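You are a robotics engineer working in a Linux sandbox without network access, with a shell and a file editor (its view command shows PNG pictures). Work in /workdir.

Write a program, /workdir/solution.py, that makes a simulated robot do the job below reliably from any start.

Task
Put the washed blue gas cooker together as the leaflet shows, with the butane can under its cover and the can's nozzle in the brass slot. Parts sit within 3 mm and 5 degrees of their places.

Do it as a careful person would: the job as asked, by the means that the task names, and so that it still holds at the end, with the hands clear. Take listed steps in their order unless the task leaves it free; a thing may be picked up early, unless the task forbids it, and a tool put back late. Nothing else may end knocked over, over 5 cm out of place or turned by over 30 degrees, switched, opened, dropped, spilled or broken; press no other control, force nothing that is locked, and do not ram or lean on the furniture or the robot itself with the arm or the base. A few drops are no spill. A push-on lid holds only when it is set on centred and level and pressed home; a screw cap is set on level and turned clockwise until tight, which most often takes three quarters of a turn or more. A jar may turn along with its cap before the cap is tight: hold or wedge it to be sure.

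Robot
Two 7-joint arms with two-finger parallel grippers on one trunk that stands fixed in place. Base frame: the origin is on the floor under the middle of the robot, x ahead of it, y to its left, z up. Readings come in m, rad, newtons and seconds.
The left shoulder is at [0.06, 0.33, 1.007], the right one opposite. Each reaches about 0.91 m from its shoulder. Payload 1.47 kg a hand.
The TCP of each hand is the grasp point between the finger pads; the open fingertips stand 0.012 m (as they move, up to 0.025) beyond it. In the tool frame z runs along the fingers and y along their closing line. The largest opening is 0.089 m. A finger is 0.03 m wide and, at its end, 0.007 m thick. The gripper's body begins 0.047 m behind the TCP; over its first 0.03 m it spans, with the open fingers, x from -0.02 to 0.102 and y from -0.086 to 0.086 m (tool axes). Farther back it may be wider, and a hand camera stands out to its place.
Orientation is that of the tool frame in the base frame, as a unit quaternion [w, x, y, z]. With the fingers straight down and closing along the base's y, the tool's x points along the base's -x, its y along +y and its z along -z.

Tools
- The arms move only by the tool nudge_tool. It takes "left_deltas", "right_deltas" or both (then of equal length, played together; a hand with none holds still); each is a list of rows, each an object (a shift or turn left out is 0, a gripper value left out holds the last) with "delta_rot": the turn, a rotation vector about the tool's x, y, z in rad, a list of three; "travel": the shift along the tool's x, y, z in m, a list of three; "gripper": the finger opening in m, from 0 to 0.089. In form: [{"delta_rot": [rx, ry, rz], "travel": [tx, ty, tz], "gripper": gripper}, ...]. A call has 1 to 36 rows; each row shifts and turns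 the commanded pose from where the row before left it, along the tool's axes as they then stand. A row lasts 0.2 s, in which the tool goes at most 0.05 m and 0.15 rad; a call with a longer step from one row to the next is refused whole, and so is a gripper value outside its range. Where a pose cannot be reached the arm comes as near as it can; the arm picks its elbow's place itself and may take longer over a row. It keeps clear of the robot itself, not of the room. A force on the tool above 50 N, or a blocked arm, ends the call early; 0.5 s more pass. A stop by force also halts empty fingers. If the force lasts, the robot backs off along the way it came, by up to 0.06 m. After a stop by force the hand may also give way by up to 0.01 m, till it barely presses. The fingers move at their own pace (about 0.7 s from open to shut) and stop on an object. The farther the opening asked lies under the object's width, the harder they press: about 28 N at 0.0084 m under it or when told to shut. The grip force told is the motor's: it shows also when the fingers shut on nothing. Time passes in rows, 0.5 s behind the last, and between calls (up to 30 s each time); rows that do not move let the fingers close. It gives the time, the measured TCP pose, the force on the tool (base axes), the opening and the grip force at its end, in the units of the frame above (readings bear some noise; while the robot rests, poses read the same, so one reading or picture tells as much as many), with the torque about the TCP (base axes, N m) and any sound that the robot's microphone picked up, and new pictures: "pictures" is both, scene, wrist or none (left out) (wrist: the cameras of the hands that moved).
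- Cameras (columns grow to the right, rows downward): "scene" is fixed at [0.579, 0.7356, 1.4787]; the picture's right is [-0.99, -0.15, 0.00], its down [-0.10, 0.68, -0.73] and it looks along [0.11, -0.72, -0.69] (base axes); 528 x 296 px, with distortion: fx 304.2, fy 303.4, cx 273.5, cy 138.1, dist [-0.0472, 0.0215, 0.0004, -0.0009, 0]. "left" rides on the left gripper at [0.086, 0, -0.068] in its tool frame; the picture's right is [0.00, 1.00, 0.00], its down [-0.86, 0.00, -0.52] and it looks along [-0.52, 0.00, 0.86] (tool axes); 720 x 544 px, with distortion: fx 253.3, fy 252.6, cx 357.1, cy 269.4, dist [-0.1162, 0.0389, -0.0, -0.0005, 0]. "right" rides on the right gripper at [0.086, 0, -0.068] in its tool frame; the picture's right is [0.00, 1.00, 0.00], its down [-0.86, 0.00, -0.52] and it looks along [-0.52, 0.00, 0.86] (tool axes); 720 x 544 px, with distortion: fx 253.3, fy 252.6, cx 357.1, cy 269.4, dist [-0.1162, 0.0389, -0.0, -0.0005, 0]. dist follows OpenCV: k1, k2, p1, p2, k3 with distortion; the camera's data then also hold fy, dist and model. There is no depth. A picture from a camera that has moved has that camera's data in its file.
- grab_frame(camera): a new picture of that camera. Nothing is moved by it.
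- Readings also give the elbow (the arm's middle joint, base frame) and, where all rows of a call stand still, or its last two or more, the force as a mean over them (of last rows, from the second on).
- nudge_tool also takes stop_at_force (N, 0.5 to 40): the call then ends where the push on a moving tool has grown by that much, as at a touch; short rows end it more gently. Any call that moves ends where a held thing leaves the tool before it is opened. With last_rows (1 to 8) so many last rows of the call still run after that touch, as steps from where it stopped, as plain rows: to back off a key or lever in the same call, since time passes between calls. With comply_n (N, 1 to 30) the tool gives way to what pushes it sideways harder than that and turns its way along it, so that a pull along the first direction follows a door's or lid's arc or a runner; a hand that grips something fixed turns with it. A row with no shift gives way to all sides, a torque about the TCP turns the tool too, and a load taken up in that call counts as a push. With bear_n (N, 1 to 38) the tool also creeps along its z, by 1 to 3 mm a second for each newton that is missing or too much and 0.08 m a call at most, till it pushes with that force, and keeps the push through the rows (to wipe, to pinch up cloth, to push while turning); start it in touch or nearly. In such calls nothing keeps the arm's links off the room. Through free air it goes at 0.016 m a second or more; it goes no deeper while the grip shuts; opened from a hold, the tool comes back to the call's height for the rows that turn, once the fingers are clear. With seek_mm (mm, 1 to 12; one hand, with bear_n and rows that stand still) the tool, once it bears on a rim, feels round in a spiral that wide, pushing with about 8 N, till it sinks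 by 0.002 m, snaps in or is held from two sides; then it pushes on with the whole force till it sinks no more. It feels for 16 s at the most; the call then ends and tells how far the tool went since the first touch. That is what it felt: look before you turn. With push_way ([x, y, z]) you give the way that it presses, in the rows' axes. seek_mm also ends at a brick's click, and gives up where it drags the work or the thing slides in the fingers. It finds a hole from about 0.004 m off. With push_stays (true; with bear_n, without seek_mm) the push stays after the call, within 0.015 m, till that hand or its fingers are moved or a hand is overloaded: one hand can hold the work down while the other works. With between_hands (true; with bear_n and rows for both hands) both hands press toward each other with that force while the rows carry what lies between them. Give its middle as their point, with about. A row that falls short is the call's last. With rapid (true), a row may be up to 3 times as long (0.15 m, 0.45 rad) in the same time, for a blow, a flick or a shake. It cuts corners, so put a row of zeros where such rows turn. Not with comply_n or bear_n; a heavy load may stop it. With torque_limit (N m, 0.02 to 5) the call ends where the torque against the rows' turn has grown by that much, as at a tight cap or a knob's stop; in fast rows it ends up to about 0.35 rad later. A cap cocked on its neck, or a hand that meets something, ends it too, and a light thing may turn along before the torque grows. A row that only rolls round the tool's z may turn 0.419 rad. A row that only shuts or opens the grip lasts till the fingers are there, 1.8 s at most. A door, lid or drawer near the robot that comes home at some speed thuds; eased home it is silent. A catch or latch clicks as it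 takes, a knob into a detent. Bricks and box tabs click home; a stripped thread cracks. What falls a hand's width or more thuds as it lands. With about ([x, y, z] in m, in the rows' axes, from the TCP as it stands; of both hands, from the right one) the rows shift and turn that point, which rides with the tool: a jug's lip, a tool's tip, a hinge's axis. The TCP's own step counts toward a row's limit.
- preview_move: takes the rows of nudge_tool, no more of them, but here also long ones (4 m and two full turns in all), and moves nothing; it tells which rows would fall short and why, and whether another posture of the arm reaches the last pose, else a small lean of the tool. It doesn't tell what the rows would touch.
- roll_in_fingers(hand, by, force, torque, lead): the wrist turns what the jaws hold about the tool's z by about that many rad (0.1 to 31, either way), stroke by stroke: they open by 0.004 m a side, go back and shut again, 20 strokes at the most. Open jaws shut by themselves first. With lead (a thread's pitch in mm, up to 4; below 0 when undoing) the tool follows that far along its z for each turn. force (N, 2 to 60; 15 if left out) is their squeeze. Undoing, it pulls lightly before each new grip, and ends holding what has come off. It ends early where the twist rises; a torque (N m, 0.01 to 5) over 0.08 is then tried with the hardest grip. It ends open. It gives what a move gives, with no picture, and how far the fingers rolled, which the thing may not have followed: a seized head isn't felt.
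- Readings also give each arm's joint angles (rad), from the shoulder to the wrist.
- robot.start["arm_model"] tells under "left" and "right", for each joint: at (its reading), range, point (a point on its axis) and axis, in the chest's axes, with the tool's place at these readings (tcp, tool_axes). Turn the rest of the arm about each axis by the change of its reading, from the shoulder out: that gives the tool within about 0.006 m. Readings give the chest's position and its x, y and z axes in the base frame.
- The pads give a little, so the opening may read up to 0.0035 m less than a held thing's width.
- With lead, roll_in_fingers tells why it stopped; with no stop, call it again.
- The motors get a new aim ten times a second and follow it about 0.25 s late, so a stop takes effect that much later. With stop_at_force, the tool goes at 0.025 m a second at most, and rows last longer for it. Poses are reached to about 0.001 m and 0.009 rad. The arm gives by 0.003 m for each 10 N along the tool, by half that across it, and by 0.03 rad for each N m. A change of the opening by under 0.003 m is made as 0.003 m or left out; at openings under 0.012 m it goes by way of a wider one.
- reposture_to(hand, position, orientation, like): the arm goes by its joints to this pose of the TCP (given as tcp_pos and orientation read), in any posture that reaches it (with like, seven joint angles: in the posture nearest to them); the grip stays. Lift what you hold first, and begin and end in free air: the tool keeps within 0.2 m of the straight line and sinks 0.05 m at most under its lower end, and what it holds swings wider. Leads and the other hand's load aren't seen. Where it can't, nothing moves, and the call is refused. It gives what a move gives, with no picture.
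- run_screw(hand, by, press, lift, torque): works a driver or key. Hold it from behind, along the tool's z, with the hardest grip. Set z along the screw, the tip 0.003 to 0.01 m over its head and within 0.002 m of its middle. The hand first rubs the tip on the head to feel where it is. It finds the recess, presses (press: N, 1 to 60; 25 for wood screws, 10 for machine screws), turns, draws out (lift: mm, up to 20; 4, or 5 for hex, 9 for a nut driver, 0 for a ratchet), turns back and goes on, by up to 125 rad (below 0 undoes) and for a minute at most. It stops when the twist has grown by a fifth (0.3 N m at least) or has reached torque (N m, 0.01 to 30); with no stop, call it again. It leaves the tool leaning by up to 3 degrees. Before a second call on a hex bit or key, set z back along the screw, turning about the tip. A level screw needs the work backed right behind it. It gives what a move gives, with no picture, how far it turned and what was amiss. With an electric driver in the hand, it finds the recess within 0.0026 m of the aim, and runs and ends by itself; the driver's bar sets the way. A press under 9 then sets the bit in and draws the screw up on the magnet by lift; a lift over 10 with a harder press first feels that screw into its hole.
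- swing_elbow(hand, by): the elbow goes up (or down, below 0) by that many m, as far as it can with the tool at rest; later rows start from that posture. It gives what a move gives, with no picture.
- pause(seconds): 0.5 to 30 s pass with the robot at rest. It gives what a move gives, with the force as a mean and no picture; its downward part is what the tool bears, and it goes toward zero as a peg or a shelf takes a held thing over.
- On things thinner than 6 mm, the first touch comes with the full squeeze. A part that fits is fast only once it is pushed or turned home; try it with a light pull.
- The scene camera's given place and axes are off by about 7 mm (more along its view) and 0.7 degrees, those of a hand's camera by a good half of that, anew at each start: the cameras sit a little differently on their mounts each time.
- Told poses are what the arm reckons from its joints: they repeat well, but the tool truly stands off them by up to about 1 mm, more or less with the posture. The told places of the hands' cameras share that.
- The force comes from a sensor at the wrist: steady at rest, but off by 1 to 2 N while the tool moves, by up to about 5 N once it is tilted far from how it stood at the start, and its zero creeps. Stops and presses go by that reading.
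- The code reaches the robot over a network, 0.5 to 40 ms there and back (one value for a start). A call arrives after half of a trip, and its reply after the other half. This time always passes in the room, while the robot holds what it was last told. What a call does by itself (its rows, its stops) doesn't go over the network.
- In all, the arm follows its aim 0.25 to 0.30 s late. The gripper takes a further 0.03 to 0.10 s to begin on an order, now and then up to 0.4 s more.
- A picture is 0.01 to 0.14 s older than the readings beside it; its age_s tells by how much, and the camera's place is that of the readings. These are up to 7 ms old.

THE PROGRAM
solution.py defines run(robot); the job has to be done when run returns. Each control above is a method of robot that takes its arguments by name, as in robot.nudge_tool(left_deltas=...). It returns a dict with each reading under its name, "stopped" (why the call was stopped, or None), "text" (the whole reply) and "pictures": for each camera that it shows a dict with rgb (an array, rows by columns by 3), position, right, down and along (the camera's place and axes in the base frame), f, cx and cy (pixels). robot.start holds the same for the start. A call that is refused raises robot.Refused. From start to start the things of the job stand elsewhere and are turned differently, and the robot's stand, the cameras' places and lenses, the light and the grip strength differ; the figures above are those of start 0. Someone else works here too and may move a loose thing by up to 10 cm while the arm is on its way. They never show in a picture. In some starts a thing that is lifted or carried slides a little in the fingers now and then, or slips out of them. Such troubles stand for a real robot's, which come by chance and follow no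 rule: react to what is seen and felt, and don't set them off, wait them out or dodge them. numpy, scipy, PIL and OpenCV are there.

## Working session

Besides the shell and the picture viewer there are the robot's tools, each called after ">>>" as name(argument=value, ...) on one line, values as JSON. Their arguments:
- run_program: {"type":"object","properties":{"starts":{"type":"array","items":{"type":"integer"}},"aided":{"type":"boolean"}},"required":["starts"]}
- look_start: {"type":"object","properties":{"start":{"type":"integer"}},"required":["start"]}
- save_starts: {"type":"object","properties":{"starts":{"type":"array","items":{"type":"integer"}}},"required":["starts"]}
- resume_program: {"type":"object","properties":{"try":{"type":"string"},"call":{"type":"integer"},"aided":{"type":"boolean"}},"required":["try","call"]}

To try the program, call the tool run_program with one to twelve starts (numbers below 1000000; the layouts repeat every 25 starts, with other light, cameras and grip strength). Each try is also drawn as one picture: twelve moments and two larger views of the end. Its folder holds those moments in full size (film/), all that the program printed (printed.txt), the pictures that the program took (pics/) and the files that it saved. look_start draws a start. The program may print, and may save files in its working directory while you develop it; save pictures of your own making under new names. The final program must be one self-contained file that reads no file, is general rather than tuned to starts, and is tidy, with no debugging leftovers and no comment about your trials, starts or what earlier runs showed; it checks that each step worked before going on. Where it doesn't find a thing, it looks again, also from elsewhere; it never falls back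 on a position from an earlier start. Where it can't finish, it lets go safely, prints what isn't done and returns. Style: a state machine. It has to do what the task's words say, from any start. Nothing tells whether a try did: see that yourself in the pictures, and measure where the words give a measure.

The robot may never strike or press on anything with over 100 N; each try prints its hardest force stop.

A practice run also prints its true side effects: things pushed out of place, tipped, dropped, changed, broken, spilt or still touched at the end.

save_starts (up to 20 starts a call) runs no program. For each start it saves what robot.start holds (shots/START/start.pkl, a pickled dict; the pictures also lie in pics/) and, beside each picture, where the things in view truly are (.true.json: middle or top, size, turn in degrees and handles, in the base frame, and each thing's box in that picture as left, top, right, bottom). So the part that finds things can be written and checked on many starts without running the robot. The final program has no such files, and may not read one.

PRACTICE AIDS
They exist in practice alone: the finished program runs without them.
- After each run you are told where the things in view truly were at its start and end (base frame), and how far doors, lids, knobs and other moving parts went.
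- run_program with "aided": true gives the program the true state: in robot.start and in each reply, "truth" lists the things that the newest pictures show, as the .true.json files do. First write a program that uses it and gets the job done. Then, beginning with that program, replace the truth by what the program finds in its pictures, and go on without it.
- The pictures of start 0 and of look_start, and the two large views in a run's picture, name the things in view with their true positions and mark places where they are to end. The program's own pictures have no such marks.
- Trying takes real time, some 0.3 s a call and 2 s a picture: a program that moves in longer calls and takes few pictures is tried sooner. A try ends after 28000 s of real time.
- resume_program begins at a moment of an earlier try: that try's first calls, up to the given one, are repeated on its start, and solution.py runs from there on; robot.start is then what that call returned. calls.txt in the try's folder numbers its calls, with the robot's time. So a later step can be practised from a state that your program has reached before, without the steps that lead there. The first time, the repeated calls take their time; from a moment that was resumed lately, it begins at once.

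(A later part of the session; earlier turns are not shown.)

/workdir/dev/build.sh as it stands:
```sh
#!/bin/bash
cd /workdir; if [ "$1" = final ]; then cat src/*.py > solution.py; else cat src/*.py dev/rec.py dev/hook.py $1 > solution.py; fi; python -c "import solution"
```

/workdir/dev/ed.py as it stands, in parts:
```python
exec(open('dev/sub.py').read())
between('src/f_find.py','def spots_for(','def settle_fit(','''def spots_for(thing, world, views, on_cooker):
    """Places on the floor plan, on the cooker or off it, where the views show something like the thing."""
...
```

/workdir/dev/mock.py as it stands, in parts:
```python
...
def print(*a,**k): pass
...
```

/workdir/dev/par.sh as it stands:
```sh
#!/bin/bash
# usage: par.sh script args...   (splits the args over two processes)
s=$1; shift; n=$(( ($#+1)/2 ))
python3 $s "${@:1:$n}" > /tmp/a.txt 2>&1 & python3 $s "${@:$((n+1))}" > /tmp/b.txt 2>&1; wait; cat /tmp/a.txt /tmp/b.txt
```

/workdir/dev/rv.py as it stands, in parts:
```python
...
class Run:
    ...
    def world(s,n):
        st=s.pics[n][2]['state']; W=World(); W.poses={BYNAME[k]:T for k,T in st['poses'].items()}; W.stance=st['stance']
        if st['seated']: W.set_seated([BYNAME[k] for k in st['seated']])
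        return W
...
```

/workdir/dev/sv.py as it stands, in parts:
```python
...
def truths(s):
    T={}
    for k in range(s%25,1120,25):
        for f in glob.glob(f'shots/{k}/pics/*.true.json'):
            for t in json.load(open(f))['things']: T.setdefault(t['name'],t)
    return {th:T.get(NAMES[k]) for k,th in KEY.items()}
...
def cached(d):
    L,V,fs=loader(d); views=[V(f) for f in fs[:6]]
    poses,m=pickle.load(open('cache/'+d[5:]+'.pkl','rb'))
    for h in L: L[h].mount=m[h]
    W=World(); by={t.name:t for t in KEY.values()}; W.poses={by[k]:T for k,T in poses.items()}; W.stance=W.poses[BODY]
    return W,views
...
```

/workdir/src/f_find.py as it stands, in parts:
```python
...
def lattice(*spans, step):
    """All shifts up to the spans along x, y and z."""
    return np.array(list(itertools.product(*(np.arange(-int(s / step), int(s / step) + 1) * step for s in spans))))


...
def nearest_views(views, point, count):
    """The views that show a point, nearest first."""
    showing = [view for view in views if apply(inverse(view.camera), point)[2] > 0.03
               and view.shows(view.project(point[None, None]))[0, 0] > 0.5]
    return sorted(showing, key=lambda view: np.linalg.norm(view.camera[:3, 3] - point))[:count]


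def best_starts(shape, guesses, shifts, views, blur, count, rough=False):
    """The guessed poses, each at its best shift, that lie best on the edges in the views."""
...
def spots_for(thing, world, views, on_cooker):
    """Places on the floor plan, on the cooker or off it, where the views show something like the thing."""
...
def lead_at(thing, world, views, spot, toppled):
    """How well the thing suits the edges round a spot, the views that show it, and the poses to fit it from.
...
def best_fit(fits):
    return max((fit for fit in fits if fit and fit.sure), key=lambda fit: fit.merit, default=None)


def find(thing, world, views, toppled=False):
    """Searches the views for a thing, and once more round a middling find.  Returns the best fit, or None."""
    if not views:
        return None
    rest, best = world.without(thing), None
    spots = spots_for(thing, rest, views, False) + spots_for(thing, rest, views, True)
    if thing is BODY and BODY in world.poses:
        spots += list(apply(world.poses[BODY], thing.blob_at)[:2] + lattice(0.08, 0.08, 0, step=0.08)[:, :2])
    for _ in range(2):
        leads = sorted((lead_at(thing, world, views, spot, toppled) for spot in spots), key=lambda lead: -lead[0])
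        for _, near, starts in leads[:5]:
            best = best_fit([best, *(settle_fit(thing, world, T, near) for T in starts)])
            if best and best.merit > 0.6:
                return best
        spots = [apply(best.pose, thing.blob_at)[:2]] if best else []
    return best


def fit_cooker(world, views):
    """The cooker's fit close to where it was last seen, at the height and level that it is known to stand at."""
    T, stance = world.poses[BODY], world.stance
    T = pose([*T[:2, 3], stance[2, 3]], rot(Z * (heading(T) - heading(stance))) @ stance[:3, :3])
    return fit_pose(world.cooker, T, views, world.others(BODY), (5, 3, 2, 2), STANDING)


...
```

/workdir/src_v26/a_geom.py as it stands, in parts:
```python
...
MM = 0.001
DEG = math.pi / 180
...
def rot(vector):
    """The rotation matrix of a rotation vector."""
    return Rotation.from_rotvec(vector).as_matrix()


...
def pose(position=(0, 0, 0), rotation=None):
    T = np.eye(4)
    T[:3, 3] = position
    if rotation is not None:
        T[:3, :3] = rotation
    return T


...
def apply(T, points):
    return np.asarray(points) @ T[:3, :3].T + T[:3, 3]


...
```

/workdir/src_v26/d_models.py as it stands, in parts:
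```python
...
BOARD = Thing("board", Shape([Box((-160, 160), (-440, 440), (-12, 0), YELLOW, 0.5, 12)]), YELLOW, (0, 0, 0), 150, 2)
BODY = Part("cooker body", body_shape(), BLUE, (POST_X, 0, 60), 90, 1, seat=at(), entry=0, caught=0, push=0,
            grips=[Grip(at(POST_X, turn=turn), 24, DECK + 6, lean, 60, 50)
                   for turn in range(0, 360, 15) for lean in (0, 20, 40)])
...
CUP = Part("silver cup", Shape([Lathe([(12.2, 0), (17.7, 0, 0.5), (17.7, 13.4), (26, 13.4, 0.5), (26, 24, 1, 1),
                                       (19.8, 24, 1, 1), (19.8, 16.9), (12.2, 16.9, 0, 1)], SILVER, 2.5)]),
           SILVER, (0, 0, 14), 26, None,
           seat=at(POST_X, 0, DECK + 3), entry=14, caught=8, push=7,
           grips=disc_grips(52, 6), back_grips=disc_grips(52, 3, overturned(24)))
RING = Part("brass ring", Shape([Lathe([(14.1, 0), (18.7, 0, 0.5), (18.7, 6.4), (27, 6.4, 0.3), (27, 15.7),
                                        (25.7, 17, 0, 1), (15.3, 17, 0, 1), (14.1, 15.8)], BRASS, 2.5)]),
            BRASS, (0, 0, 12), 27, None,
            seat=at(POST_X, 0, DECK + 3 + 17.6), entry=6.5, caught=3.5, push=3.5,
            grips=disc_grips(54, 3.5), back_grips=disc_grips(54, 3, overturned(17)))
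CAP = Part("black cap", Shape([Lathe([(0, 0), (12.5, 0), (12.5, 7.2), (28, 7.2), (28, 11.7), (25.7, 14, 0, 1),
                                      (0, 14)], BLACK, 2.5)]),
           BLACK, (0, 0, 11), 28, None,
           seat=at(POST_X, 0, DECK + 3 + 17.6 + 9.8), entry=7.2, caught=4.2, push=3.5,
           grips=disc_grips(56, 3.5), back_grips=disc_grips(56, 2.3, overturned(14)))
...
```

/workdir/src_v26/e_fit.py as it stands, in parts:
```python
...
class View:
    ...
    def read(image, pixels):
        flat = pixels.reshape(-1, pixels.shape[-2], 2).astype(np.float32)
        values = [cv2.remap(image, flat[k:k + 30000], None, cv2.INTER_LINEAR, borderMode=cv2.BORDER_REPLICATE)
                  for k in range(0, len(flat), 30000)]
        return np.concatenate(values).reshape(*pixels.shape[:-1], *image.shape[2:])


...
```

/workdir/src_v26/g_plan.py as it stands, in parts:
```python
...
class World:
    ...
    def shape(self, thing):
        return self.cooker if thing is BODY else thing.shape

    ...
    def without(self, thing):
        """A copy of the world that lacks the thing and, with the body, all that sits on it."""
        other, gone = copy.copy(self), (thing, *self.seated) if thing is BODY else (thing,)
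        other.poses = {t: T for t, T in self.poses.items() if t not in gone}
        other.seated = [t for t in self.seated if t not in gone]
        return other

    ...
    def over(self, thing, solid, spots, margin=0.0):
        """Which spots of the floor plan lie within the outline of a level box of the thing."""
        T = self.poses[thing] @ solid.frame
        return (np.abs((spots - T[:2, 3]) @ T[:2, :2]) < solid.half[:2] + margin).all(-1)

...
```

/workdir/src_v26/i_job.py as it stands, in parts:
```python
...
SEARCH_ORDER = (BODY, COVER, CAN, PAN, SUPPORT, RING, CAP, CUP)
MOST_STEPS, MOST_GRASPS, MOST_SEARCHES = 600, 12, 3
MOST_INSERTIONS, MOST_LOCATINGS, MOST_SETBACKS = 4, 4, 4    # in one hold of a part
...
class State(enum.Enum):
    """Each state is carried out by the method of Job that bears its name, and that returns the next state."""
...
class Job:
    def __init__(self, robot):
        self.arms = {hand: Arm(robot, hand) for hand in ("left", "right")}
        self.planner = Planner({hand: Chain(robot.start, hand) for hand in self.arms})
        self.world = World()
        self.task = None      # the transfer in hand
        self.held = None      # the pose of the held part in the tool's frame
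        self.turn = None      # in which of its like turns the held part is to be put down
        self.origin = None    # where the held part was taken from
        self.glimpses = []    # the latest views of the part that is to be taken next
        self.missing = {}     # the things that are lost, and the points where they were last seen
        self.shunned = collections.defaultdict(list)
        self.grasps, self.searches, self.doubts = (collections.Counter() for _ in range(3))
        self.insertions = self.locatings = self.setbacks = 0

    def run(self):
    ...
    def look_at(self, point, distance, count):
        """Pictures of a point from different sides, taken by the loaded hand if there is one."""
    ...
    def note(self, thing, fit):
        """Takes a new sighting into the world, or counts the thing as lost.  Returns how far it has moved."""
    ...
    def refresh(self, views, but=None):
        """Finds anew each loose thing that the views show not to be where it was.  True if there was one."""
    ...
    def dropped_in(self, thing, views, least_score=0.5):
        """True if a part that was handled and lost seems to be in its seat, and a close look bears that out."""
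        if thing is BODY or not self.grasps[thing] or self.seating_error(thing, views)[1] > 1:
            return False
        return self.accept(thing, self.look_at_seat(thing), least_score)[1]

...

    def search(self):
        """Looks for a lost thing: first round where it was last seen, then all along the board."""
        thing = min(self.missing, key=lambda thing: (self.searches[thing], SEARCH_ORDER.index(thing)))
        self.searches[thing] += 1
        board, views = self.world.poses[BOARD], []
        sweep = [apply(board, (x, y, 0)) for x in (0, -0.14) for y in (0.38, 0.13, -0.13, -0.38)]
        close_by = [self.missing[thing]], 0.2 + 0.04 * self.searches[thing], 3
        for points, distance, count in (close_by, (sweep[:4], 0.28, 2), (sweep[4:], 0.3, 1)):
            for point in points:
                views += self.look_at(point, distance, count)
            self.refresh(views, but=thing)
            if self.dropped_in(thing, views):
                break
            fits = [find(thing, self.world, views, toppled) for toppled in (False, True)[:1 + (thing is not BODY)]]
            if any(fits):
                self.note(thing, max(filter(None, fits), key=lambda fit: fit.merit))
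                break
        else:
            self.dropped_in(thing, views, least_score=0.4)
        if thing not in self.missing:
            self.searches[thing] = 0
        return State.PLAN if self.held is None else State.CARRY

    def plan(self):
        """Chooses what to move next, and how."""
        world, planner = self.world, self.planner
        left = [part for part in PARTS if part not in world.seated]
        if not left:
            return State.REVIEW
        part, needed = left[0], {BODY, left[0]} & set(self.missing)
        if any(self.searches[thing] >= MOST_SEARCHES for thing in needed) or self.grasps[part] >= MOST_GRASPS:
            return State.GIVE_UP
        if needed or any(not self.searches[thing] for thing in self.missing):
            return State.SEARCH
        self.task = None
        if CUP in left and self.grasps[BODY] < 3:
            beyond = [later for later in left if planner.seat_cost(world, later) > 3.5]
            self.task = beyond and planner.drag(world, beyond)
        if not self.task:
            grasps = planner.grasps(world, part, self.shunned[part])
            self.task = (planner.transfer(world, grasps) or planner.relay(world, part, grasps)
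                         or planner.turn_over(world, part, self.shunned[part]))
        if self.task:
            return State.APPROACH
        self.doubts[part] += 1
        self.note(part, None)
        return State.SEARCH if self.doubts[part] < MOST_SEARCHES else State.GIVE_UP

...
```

```bash
cd /workdir && cat > dev/fg.py <<'E'
exec(open('dev/sv.py').read())
_sf=settle_fit
def settle_fit(thing,world,T,views):
    f=_sf(thing,world,T,views)
    if np.linalg.norm(apply(T,thing.shape.middle)-c)<0.05: print('  start',apply(T,thing.shape.middle),T[:3,2],'->',f and ('%.2f %.2f'%(f.merit,f.score),apply(f.pose,thing.shape.middle),f.pose[:3,2]))
    return f
d='runs/029_start2001'
W,views=cached(d); tr=truths(2001); c=np.array(tr[CUP]['centre']); print(c,W.poses[BOARD][:3,3])
print(np.array(spots_for(CUP,W,views,False)))
find(CUP,W,views)
R=rot(Z*180*DEG)@rot(Y*59*DEG); T=pose(c-R@CUP.shape.middle,R); print('true',T[:3,2]); near=nearest_views(views,c,4)
spot=apply(T,CUP.blob_at)[:2]; print(spot, W.over(BOARD,BOARD.shape.solids[0],spot,0.04),W.over(BOARD,BOARD.shape.solids[0],spot,-0.04))
sc,nr,st=lead_at(CUP,W,views,spot,False); print(sc,[ (apply(T,CUP.shape.middle),T[:3,2]) for T in st])
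for blur in (1,2): print(best_starts(CUP.shape,[T],lattice(4*MM,4*MM,2*MM,step=2*MM),near,blur,1)[0][0],best_starts(CUP.shape,[T],lattice(4*MM,4*MM,0,step=4*MM),near[:3],blur,1,rough=True)[0][0])
E
python dev/fg.py
```

```text
[0.53  0.398 0.761] [0.71  0.091 0.752]
[[ 0.88   0.292]
 [ 0.88   0.02 ]
 [ 0.88   0.352]
 [ 0.728 -0.18 ]
 [ 0.504  0.648]
 [ 0.524  0.372]
 [ 0.8   -0.08 ]
 [ 0.712 -0.08 ]
 [ 0.804 -0.152]]
  start [0.532 0.388 0.764] [0. 0. 1.] -> ('0.32 0.34', array([0.53 , 0.391, 0.752]), array([-0., -0.,  1.]))
  start [0.52  0.392 0.763] [-0.866  0.     0.5  ] -> ('0.50 0.57', array([0.519, 0.394, 0.761]), array([-0.874,  0.019,  0.486]))
  start [0.522 0.386 0.771] [-0.866  0.     0.5  ] -> ('0.50 0.57', array([0.52 , 0.394, 0.762]), array([-0.875,  0.016,  0.484]))
  start [0.533 0.393 0.762] [-0.612 -0.354  0.707] -> ('0.41 0.48', array([0.533, 0.398, 0.76 ]), array([-0.682, -0.298,  0.668]))
  start [0.534 0.386 0.764] [0. 0. 1.] -> ('0.29 0.30', array([0.531, 0.39 , 0.752]), array([ 0., -0.,  1.]))
  start [0.52  0.396 0.761] [-0.866  0.     0.5  ] -> ('0.50 0.57', array([0.519, 0.397, 0.761]), array([-0.873, -0.015,  0.487]))
  start [0.522 0.386 0.771] [-0.866  0.     0.5  ] -> ('0.50 0.57', array([0.52 , 0.394, 0.762]), array([-0.875,  0.019,  0.484]))
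  start [0.531 0.399 0.76 ] [-0.612 -0.354  0.707] -> ('0.39 0.45', array([0.53 , 0.399, 0.76 ]), array([-0.566, -0.362,  0.741]))
true [-0.857  0.     0.515]
[0.528 0.398] True False
7.8085183005120165 [(array([0.532, 0.386, 0.764]), array([0., 0., 1.])), (array([0.52 , 0.396, 0.763]), array([-0.866,  0.   ,  0.5  ])), (array([0.522, 0.386, 0.771]), array([-0.866,  0.   ,  0.5  ])), (array([0.532, 0.399, 0.76 ]), array([-0.612, -0.354,  0.707]))]
7.889220314596661 5.035108217602764
5.872070876498783 3.9334068272119094
```

```bash
cd /workdir && python - <<'E'
p='src/f_find.py'; s=open(p).read()
i=s.index('def find(thing'); j=s.index('def fit_cooker')
s=s[:i]+'''def find(thing, world, views, toppled=False):
    """Searches the views for a thing.  Returns the best fit, or None."""
    if not views:
        return None
    rest, best = world.without(thing), None
    spots = spots_for(thing, rest, views, False) + spots_for(thing, rest, views, True)
    if thing is BODY and BODY in world.poses:
        spots += list(apply(world.poses[BODY], thing.blob_at)[:2] + lattice(0.08, 0.08, 0, step=0.08)[:, :2])
    leads = sorted((lead_at(thing, world, views, spot, toppled) for spot in spots), key=lambda lead: -lead[0])
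    for _, near, starts in leads[:5]:
        best = best_fit([best, *(settle_fit(thing, world, T, near) for T in starts)])
        if best and best.merit > 0.6:
            break
    return best


'''+s[j:]
open(p,'w').write(s)
E
cat > dev/fh.py <<'E'
exec(open('dev/sv.py').read())
_sp=spots_for
def spots_for(thing,world,views,on):
    return [s for s in _sp(thing,world,views,on) if np.linalg.norm(s-c[:2])>0.06]
for d in sys.argv[1:]:
    W,views=cached(d); tr=truths(int(d.split('start')[1])); out=[]
    for t in (CUP,RING,CAP):
        c=np.array(tr[t]['centre']); f=find(t,W.without(t),views[:3] if t is not CUP else views,True); out.append('%.2f'%f.merit if f else '-')
    print(' '.join(out),end=' | ',flush=True)
print()
E
timeout 570 dev/par.sh dev/fh.py $(ls -d runs/038_* runs/039_*)
```

```text
- - - | 0.38 - - | 0.36 - 0.37 | 0.41 - - | 0.36 - - | - - - | - - 0.36 | - - - | 0.42 - - | 0.41 - - | 0.40 - - | 0.35 - - | 
0.42 - 0.39 | - - 0.37 | 0.38 - - | - - - | - - - | 0.43 - - | 0.49 - - | - - 0.35 | - - - | - - - | - - - | 0.39 - 0.49 | 
```

```bash
cd /workdir && python - <<'E'
p='src/i_job.py'; s=open(p).read()
def sub(a,b):
    global s
    assert s.count(a)==1,a
    s=s.replace(a,b)
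i=s.index('    def search(self):'); j=s.index('    def plan(self):')
s=s[:i]+'''    def search(self):
        """Looks for a lost thing: first round where it was last seen, then all along the board.
        A weak find of a part counts only if no better one turns up."""
        thing = min(self.missing, key=lambda thing: (self.searches[thing], SEARCH_ORDER.index(thing)))
        self.searches[thing] += 1
        board, views, weak = self.world.poses[BOARD], [], None
        sweep = [apply(board, (x, y, 0)) for x in (0, -0.14) for y in (0.38, 0.13, -0.13, -0.38)]
        close_by = [self.missing[thing]], 0.2 + 0.04 * self.searches[thing], 3
        falls = (False,) if thing is BODY else (False, True)
        for points, distance, count in (close_by, (sweep[:4], 0.28, 2), (sweep[4:], 0.3, 1)):
            for point in points:
                views += self.look_at(point, distance, count)
            self.refresh(views, but=thing)
            if not self.dropped_in(thing, views):
                fit = best_fit(find(thing, self.world, views, toppled) for toppled in falls)
                if fit and (fit.merit > 0.5 or thing is BODY):
                    self.note(thing, fit)
                weak = weak or fit
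            if thing not in self.missing:
                self.searches[thing] = 0
                break
        else:
            if not self.dropped_in(thing, views, least_score=0.4):
                self.note(thing, weak)
        return State.PLAN if self.held is None else State.CARRY

'''+s[j:]
sub("MOST_SEARCHES = 600, 12, 3","MOST_SEARCHES = 600, 12, 5")
sub("self.insertions = self.locatings = self.setbacks = 0\n                return State.LIFT","self.insertions = self.locatings = self.setbacks = self.searches[part] = 0\n                return State.LIFT")
open(p,'w').write(s)
E
awk 'length>120' src/*.py; dev/build.sh final; diff -r src_v26 src | grep -c '^[<>]'; rm -f cache/*; timeout 3000 dev/par.sh dev/sv.py $(ls -d runs/029_* runs/030_* runs/032_* runs/033_* runs/038_* runs/039_*) > /tmp/sv.txt; awk 'NF>1' /tmp/sv.txt; wc -l /tmp/sv.txt
```

```text
88
Still running in the background as job /tmp/bash_jobs.1000/299ac53912f5 (pid 13002).
```

```bash
cat /tmp/bash_jobs.1000/299ac53912f5/stdout /tmp/bash_jobs.1000/299ac53912f5/stderr; cd /workdir; tail -3 solution.py
```

```text
88
029_start2001 cup:0.50!10
032_start2026 cup:0.52!11
032_start2032 cup:0.49
038_start2051 cup:0.54!9
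039_start2067 can:NONE
72 /tmp/sv.txt

def run(robot):
    Job(robot).run()
```

>>> run_program(starts=[2096,2072,2073,2074,2075,2076,2077,2078,2079,2080,2081,2082])

```text
start 2096: the program ran to its end; ended at 442 s after 256 calls; force stops 0; side effects: none; picture: runs/040_start2096/film.png
truly, at the start (base frame, m): blue cooker body middle [0.55, -0.059, 0.793], turned -90.0 degrees; round drip pan middle [0.636, 0.176, 0.76], turned -90.0 degrees; black pan support middle [0.627, -0.294, 0.78], turned -90.0 degrees; silver burner cup middle [0.38, 0.052, 0.761], turned -115.0 degrees; brass flame ring middle [0.493, 0.393, 0.756], turned -87.0 degrees; black burner cap middle [0.507, 0.262, 0.759], turned -33.0 degrees; green butane can middle [0.413, -0.26, 0.82], turned -10.0 degrees; blue can cover middle [0.482, -0.422, 0.794], turned -7.0 degrees; yellow prep board middle [0.559, -0.059, 0.746], turned -90.0 degrees
truly, at the end (base frame, m): blue cooker body middle [0.55, -0.059, 0.793], turned -90.0 degrees; round drip pan middle [0.559, -0.017, 0.826], turned -117.0 degrees; black pan support middle [0.559, -0.015, 0.849], turned 0.0 degrees; silver burner cup middle [0.559, -0.017, 0.833], turned 116.0 degrees; brass flame ring middle [0.559, -0.017, 0.847], turned -162.0 degrees; black burner cap middle [0.559, -0.018, 0.857], turned -74.0 degrees; green butane can middle [0.552, -0.147, 0.81], turned -90.0 degrees; blue can cover middle [0.559, -0.147, 0.82], turned -90.0 degrees
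The drip pan is in place.
The silver cup is in place.
The brass ring is in place.
The black cap is in place.
The pan support is in place.
The butane can is in place.
The can cover is in place.
The cooker is put together.

start 2072: the program ran to its end; ended at 665 s after 373 calls; force stops 0; side effects: none; picture: runs/040_start2072/film.png
truly, at the start (base frame, m): blue cooker body middle [0.602, -0.074, 0.793], turned -90.0 degrees; round drip pan middle [0.686, 0.161, 0.76], turned -90.0 degrees; black pan support middle [0.681, -0.309, 0.78], turned -90.0 degrees; silver burner cup middle [0.436, 0.129, 0.758], turned -150.0 degrees; brass flame ring middle [0.542, 0.287, 0.76], turned 11.0 degrees; black burner cap middle [0.68, 0.289, 0.759], turned 81.0 degrees; green butane can middle [0.474, -0.26, 0.82], turned -74.0 degrees; blue can cover middle [0.495, -0.453, 0.794], turned 96.0 degrees; yellow prep board middle [0.611, -0.074, 0.746], turned -90.0 degrees
truly, at the end (base frame, m): blue cooker body middle [0.602, -0.074, 0.793], turned -90.0 degrees; round drip pan middle [0.611, -0.032, 0.826], turned -110.0 degrees; black pan support middle [0.611, -0.032, 0.849], turned -90.0 degrees; silver burner cup middle [0.611, -0.032, 0.833], turned 149.0 degrees; brass flame ring middle [0.611, -0.032, 0.847], turned -17.0 degrees; black burner cap middle [0.611, -0.032, 0.857], turned 55.0 degrees; blue can cover middle [0.611, -0.162, 0.82], turned 90.0 degrees
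The drip pan is in place.
The silver cup is in place.
The brass ring is in place.
Setback in CARRY: the part has left the hand.
The black cap is in place.
The pan support is in place.
The butane can is in place.
The can cover is in place.
The cooker is put together.

start 2073: the program ran to its end; ended at 518 s after 298 calls; force stops 0; side effects: none; picture: runs/040_start2073/film.png
truly, at the start (base frame, m): blue cooker body middle [0.601, -0.11, 0.793], turned -90.0 degrees; round drip pan middle [0.685, 0.125, 0.76], turned -90.0 degrees; black pan support middle [0.68, -0.345, 0.78], turned -90.0 degrees; silver burner cup middle [0.472, 0.068, 0.764], turned 15.0 degrees; brass flame ring middle [0.493, 0.168, 0.76], turned -173.0 degrees; black burner cap middle [0.513, 0.304, 0.759], turned -1.0 degrees; green butane can middle [0.515, -0.355, 0.82], turned 179.0 degrees; blue can cover middle [0.516, -0.501, 0.794], turned 66.0 degrees; yellow prep board middle [0.61, -0.11, 0.746], turned -90.0 degrees
truly, at the end (base frame, m): blue cooker body middle [0.601, -0.11, 0.793], turned -90.0 degrees; round drip pan middle [0.609, -0.068, 0.826], turned -87.0 degrees; black pan support middle [0.61, -0.069, 0.849], turned -90.0 degrees; silver burner cup middle [0.61, -0.068, 0.833], turned -6.0 degrees; brass flame ring middle [0.61, -0.068, 0.847], turned 144.0 degrees; black burner cap middle [0.61, -0.069, 0.857], turned -136.0 degrees; blue can cover middle [0.61, -0.198, 0.82], turned 89.0 degrees
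The drip pan is in place.
The silver cup is in place.
The brass ring is in place.
The black cap is in place.
The pan support is in place.
The butane can is in place.
The can cover is in place.
The black cap is in place.
The cooker is put together.

start 2074: the program ran to its end; ended at 546 s after 302 calls; force stops 0; side effects: none; picture: runs/040_start2074/film.png
truly, at the start (base frame, m): blue cooker body middle [0.651, -0.06, 0.793], turned -90.0 degrees; round drip pan middle [0.735, 0.175, 0.76], turned -90.0 degrees; black pan support middle [0.73, -0.295, 0.78], turned -90.0 degrees; silver burner cup middle [0.501, 0.193, 0.764], turned 140.0 degrees; brass flame ring middle [0.532, 0.356, 0.76], turned 82.0 degrees; black burner cap middle [0.637, 0.34, 0.759], turned 23.0 degrees; green butane can middle [0.562, -0.279, 0.82], turned -49.0 degrees; blue can cover middle [0.531, -0.437, 0.794], turned 8.0 degrees
truly, at the end (base frame, m): blue cooker body middle [0.651, -0.06, 0.793], turned -90.0 degrees; round drip pan middle [0.661, -0.018, 0.826], turned -85.0 degrees; black pan support middle [0.661, -0.017, 0.849], turned -90.0 degrees; silver burner cup middle [0.66, -0.018, 0.833], turned 119.0 degrees; brass flame ring middle [0.66, -0.017, 0.847], turned -30.0 degrees; black burner cap middle [0.66, -0.017, 0.857], turned 100.0 degrees; green butane can middle [0.655, -0.149, 0.81], turned 90.0 degrees; blue can cover middle [0.66, -0.148, 0.82], turned -90.0 degrees
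The drip pan is in place.
The silver cup is in place.
Setback in CARRY: the part has left the hand.
The brass ring is in place.
The black cap is in place.
The pan support is in place.
The butane can is in place.
The can cover is in place.
The cooker is put together.

start 2075: the program ran to its end; ended at 486 s after 263 calls; force stops 0; side effects: none; picture: runs/040_start2075/film.png
truly, at the start (base frame, m): blue cooker body middle [0.69, -0.009, 0.793], turned -91.0 degrees; round drip pan middle [0.779, 0.223, 0.76], turned -91.0 degrees; black pan support middle [0.763, -0.246, 0.78], turned -91.0 degrees; silver burner cup middle [0.53, 0.054, 0.76], turned 78.0 degrees; brass flame ring middle [0.729, 0.388, 0.76], turned 160.0 degrees; black burner cap middle [0.644, 0.36, 0.759], turned 81.0 degrees; green butane can middle [0.631, -0.209, 0.82], turned 39.0 degrees; blue can cover middle [0.633, -0.368, 0.794], turned 84.0 degrees
truly, at the end (base frame, m): blue cooker body middle [0.69, -0.009, 0.793], turned -91.0 degrees; round drip pan middle [0.701, 0.032, 0.826], turned -111.0 degrees; black pan support middle [0.7, 0.033, 0.849], turned -92.0 degrees; silver burner cup middle [0.7, 0.033, 0.833], turned 47.0 degrees; brass flame ring middle [0.7, 0.033, 0.847], turned 115.0 degrees; black burner cap middle [0.7, 0.033, 0.857], turned 140.0 degrees; green butane can middle [0.692, -0.098, 0.81], turned -91.0 degrees; blue can cover middle [0.696, -0.098, 0.82], turned -92.0 degrees
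The drip pan is in place.
The silver cup is in place.
The brass ring is in place.
Setback in CARRY: the part has left the hand.
The black cap is in place.
The pan support is in place.
The butane can is in place.
The can cover is in place.
The cooker is put together.

start 2076: the program ran to its end; ended at 573 s after 316 calls; force stops 0; side effects: none; picture: runs/040_start2076/film.png
truly, at the start (base frame, m): blue cooker body middle [0.739, 0.117, 0.793], turned 2.0 degrees; round drip pan middle [0.785, 0.325, 0.76], turned -90.0 degrees; black pan support middle [0.754, -0.119, 0.78], turned -81.0 degrees; silver burner cup middle [0.53, 0.398, 0.761], turned -80.0 degrees; brass flame ring middle [0.71, 0.511, 0.76], turned 140.0 degrees; black burner cap middle [0.594, 0.546, 0.75], turned 154.0 degrees; green butane can middle [0.584, -0.117, 0.82], turned 101.0 degrees; blue can cover middle [0.721, -0.316, 0.794], turned 162.0 degrees
truly, at the end (base frame, m): blue cooker body middle [0.67, 0.119, 0.793], turned 2.0 degrees; round drip pan middle [0.628, 0.126, 0.826], turned -127.0 degrees; black pan support middle [0.627, 0.127, 0.849], turned 2.0 degrees; silver burner cup middle [0.628, 0.126, 0.833], turned 149.0 degrees; brass flame ring middle [0.628, 0.126, 0.847], turned 90.0 degrees; black burner cap middle [0.628, 0.126, 0.857], turned 110.0 degrees; blue can cover middle [0.756, 0.132, 0.82], turned -178.0 degrees
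The drip pan is in place.
The silver cup is in place.
The brass ring is in place.
The black cap is in place.
The pan support is in place.
The butane can is in place.
The can cover is in place.
The cooker is put together.

start 2077: the program ran to its end; ended at 462 s after 276 calls; force stops 0; side effects: none; picture: runs/040_start2077/film.png
truly, at the start (base frame, m): blue cooker body middle [0.552, -0.058, 0.793], turned -6.0 degrees; round drip pan middle [0.662, 0.179, 0.76], turned -77.0 degrees; black pan support middle [0.68, -0.295, 0.78], turned -90.0 degrees; silver burner cup middle [0.451, 0.155, 0.764], turned -57.0 degrees; brass flame ring middle [0.603, 0.335, 0.76], turned -176.0 degrees; black burner cap middle [0.513, 0.245, 0.759], turned -57.0 degrees; green butane can middle [0.507, -0.305, 0.82], turned 13.0 degrees; blue can cover middle [0.603, -0.465, 0.794], turned 3.0 degrees; yellow prep board middle [0.61, -0.06, 0.746], turned -90.0 degrees
truly, at the end (base frame, m): blue cooker body middle [0.553, -0.057, 0.793], turned -6.0 degrees; round drip pan middle [0.512, -0.045, 0.826], turned -100.0 degrees; black pan support middle [0.513, -0.044, 0.849], turned -96.0 degrees; silver burner cup middle [0.513, -0.044, 0.833], turned -85.0 degrees; brass flame ring middle [0.513, -0.045, 0.847], turned 140.0 degrees; black burner cap middle [0.513, -0.045, 0.857], turned -89.0 degrees; blue can cover middle [0.642, -0.058, 0.82], turned -6.0 degrees
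The drip pan is in place.
The silver cup is in place.
The brass ring is in place.
The black cap is in place.
The pan support is in place.
The butane can is in place.
The can cover is in place.
The cooker is put together.

start 2078: the program ran to its end; ended at 451 s after 259 calls; force stops 0; side effects: none; picture: runs/040_start2078/film.png
truly, at the start (base frame, m): blue cooker body middle [0.593, -0.021, 0.793], turned -91.0 degrees; round drip pan middle [0.68, 0.213, 0.76], turned -91.0 degrees; black pan support middle [0.67, -0.257, 0.78], turned -91.0 degrees; silver burner cup middle [0.449, 0.167, 0.764], turned 79.0 degrees; brass flame ring middle [0.533, 0.317, 0.76], turned 89.0 degrees; black burner cap middle [0.524, 0.431, 0.754], turned -127.0 degrees; green butane can middle [0.452, -0.246, 0.82], turned 77.0 degrees; blue can cover middle [0.578, -0.391, 0.794], turned -91.0 degrees; yellow prep board middle [0.602, -0.021, 0.746], turned -91.0 degrees
truly, at the end (base frame, m): blue cooker body middle [0.593, -0.021, 0.793], turned -91.0 degrees; round drip pan middle [0.602, 0.02, 0.826], turned -103.0 degrees; black pan support middle [0.603, 0.021, 0.849], turned -91.0 degrees; silver burner cup middle [0.602, 0.02, 0.833], turned 67.0 degrees; brass flame ring middle [0.601, 0.021, 0.847], turned 63.0 degrees; black burner cap middle [0.601, 0.021, 0.857], turned 161.0 degrees; blue can cover middle [0.601, -0.11, 0.82], turned -90.0 degrees
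The drip pan is in place.
The silver cup is in place.
The brass ring is in place.
The black cap is in place.
The pan support is in place.
The butane can is in place.
The can cover is in place.
The cooker is put together.

start 2079: the program ran to its end; ended at 582 s after 322 calls; force stops 0; side effects: none; picture: runs/040_start2079/film.png
truly, at the start (base frame, m): blue cooker body middle [0.679, 0.008, 0.793], turned 88.0 degrees; round drip pan middle [0.785, 0.225, 0.76], turned -90.0 degrees; black pan support middle [0.78, -0.245, 0.78], turned -90.0 degrees; silver burner cup middle [0.553, 0.358, 0.764], turned -176.0 degrees; brass flame ring middle [0.661, 0.264, 0.76], turned -87.0 degrees; black burner cap middle [0.653, 0.383, 0.759], turned 30.0 degrees; green butane can middle [0.665, -0.187, 0.82], turned 12.0 degrees; blue can cover middle [0.69, -0.42, 0.794], turned 150.0 degrees; yellow prep board middle [0.71, -0.01, 0.746], turned -90.0 degrees
truly, at the end (base frame, m): blue cooker body middle [0.679, 0.008, 0.793], turned 88.0 degrees; round drip pan middle [0.669, -0.033, 0.826], turned -108.0 degrees; black pan support middle [0.669, -0.034, 0.849], turned -92.0 degrees; silver burner cup middle [0.669, -0.033, 0.833], turned -112.0 degrees; brass flame ring middle [0.669, -0.033, 0.847], turned -112.0 degrees; black burner cap middle [0.669, -0.033, 0.857], turned 95.0 degrees; blue can cover middle [0.674, 0.097, 0.82], turned 88.0 degrees
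Setback in CARRY: the part has left the hand.
The drip pan is in place.
The silver cup is in place.
The brass ring is in place.
The black cap is in place.
The pan support is in place.
The butane can is in place.
Setback in CARRY: the part has left the hand.
The can cover is in place.
The cooker is put together.

start 2080: the program ran to its end; ended at 790 s after 423 calls; force stops 0; side effects: none; picture: runs/040_start2080/film.png
truly, at the start (base frame, m): blue cooker body middle [0.651, -0.11, 0.793], turned -90.0 degrees; round drip pan middle [0.735, 0.125, 0.76], turned -90.0 degrees; black pan support middle [0.742, -0.343, 0.78], turned 81.0 degrees; silver burner cup middle [0.503, -0.081, 0.764], turned 83.0 degrees; brass flame ring middle [0.538, 0.154, 0.76], turned -102.0 degrees; black burner cap middle [0.719, 0.27, 0.759], turned -65.0 degrees; green butane can middle [0.503, -0.165, 0.82], turned -9.0 degrees; blue can cover middle [0.567, -0.46, 0.794], turned -142.0 degrees; yellow prep board middle [0.66, -0.11, 0.746], turned -90.0 degrees
truly, at the end (base frame, m): blue cooker body middle [0.651, -0.11, 0.793], turned -90.0 degrees; round drip pan middle [0.661, -0.069, 0.826], turned -177.0 degrees; black pan support middle [0.66, -0.068, 0.849], turned 90.0 degrees; silver burner cup middle [0.66, -0.068, 0.833], turned 72.0 degrees; brass flame ring middle [0.66, -0.069, 0.847], turned 166.0 degrees; black burner cap middle [0.661, -0.069, 0.857], turned -143.0 degrees; blue can cover middle [0.66, -0.198, 0.82], turned 90.0 degrees
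The drip pan is in place.
The silver cup is in place.
Setback in CARRY: the part has left the hand.
The brass ring is in place.
The black cap is in place.
Setback in CARRY: the part has left the hand.
Setback in LIFT: the part has left the hand.
The pan support is in place.
The butane can is in place.
Setback in LIFT: the part has left the hand.
The can cover is in place.
The cooker is put together.

start 2081: the program ran to its end; ended at 458 s after 256 calls; force stops 0; side effects: none; picture: runs/040_start2081/film.png
truly, at the start (base frame, m): blue cooker body middle [0.675, 0.03, 0.793], turned 1.0 degrees; round drip pan middle [0.768, 0.287, 0.76], turned -91.0 degrees; black pan support middle [0.754, -0.183, 0.78], turned -91.0 degrees; silver burner cup middle [0.555, 0.247, 0.764], turned 84.0 degrees; brass flame ring middle [0.653, 0.348, 0.76], turned 75.0 degrees; black burner cap middle [0.607, 0.44, 0.759], turned -16.0 degrees; green butane can middle [0.579, -0.175, 0.82], turned 146.0 degrees; blue can cover middle [0.758, -0.352, 0.794], turned -109.0 degrees
truly, at the end (base frame, m): blue cooker body middle [0.644, 0.044, 0.793], turned 2.0 degrees; round drip pan middle [0.602, 0.052, 0.826], turned -120.0 degrees; black pan support middle [0.601, 0.052, 0.849], turned -88.0 degrees; silver burner cup middle [0.602, 0.052, 0.833], turned 63.0 degrees; brass flame ring middle [0.602, 0.053, 0.847], turned 51.0 degrees; black burner cap middle [0.602, 0.053, 0.857], turned -41.0 degrees; blue can cover middle [0.733, 0.056, 0.82], turned -178.0 degrees
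The drip pan is in place.
The silver cup is in place.
The brass ring is in place.
The black cap is in place.
The pan support is in place.
The butane can is in place.
The can cover is in place.
The cooker is put together.

start 2082: the program ran to its end; ended at 500 s after 292 calls; force stops 0; side effects: none; picture: runs/040_start2082/film.png
truly, at the start (base frame, m): blue cooker body middle [0.601, -0.01, 0.793], turned -90.0 degrees; round drip pan middle [0.652, 0.22, 0.76], turned 104.0 degrees; black pan support middle [0.68, -0.245, 0.78], turned -90.0 degrees; silver burner cup middle [0.429, 0.157, 0.761], turned -102.0 degrees; brass flame ring middle [0.623, 0.392, 0.76], turned 106.0 degrees; black burner cap middle [0.537, 0.421, 0.759], turned 117.0 degrees; green butane can middle [0.531, -0.227, 0.82], turned -41.0 degrees; blue can cover middle [0.501, -0.394, 0.794], turned 92.0 degrees; yellow prep board middle [0.61, -0.01, 0.746], turned -90.0 degrees
truly, at the end (base frame, m): blue cooker body middle [0.601, -0.01, 0.793], turned -90.0 degrees; round drip pan middle [0.609, 0.032, 0.826], turned 94.0 degrees; black pan support middle [0.608, 0.033, 0.849], turned -90.0 degrees; silver burner cup middle [0.61, 0.033, 0.833], turned 154.0 degrees; brass flame ring middle [0.61, 0.033, 0.847], turned 80.0 degrees; black burner cap middle [0.609, 0.033, 0.857], turned 81.0 degrees; blue can cover middle [0.609, -0.099, 0.82], turned 90.0 degrees
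The drip pan is in place.
The silver cup is in place.
The brass ring is in place.
The black cap is in place.
The pan support is in place.
The butane can is in place.
The can cover is in place.
The cooker is put together.
```

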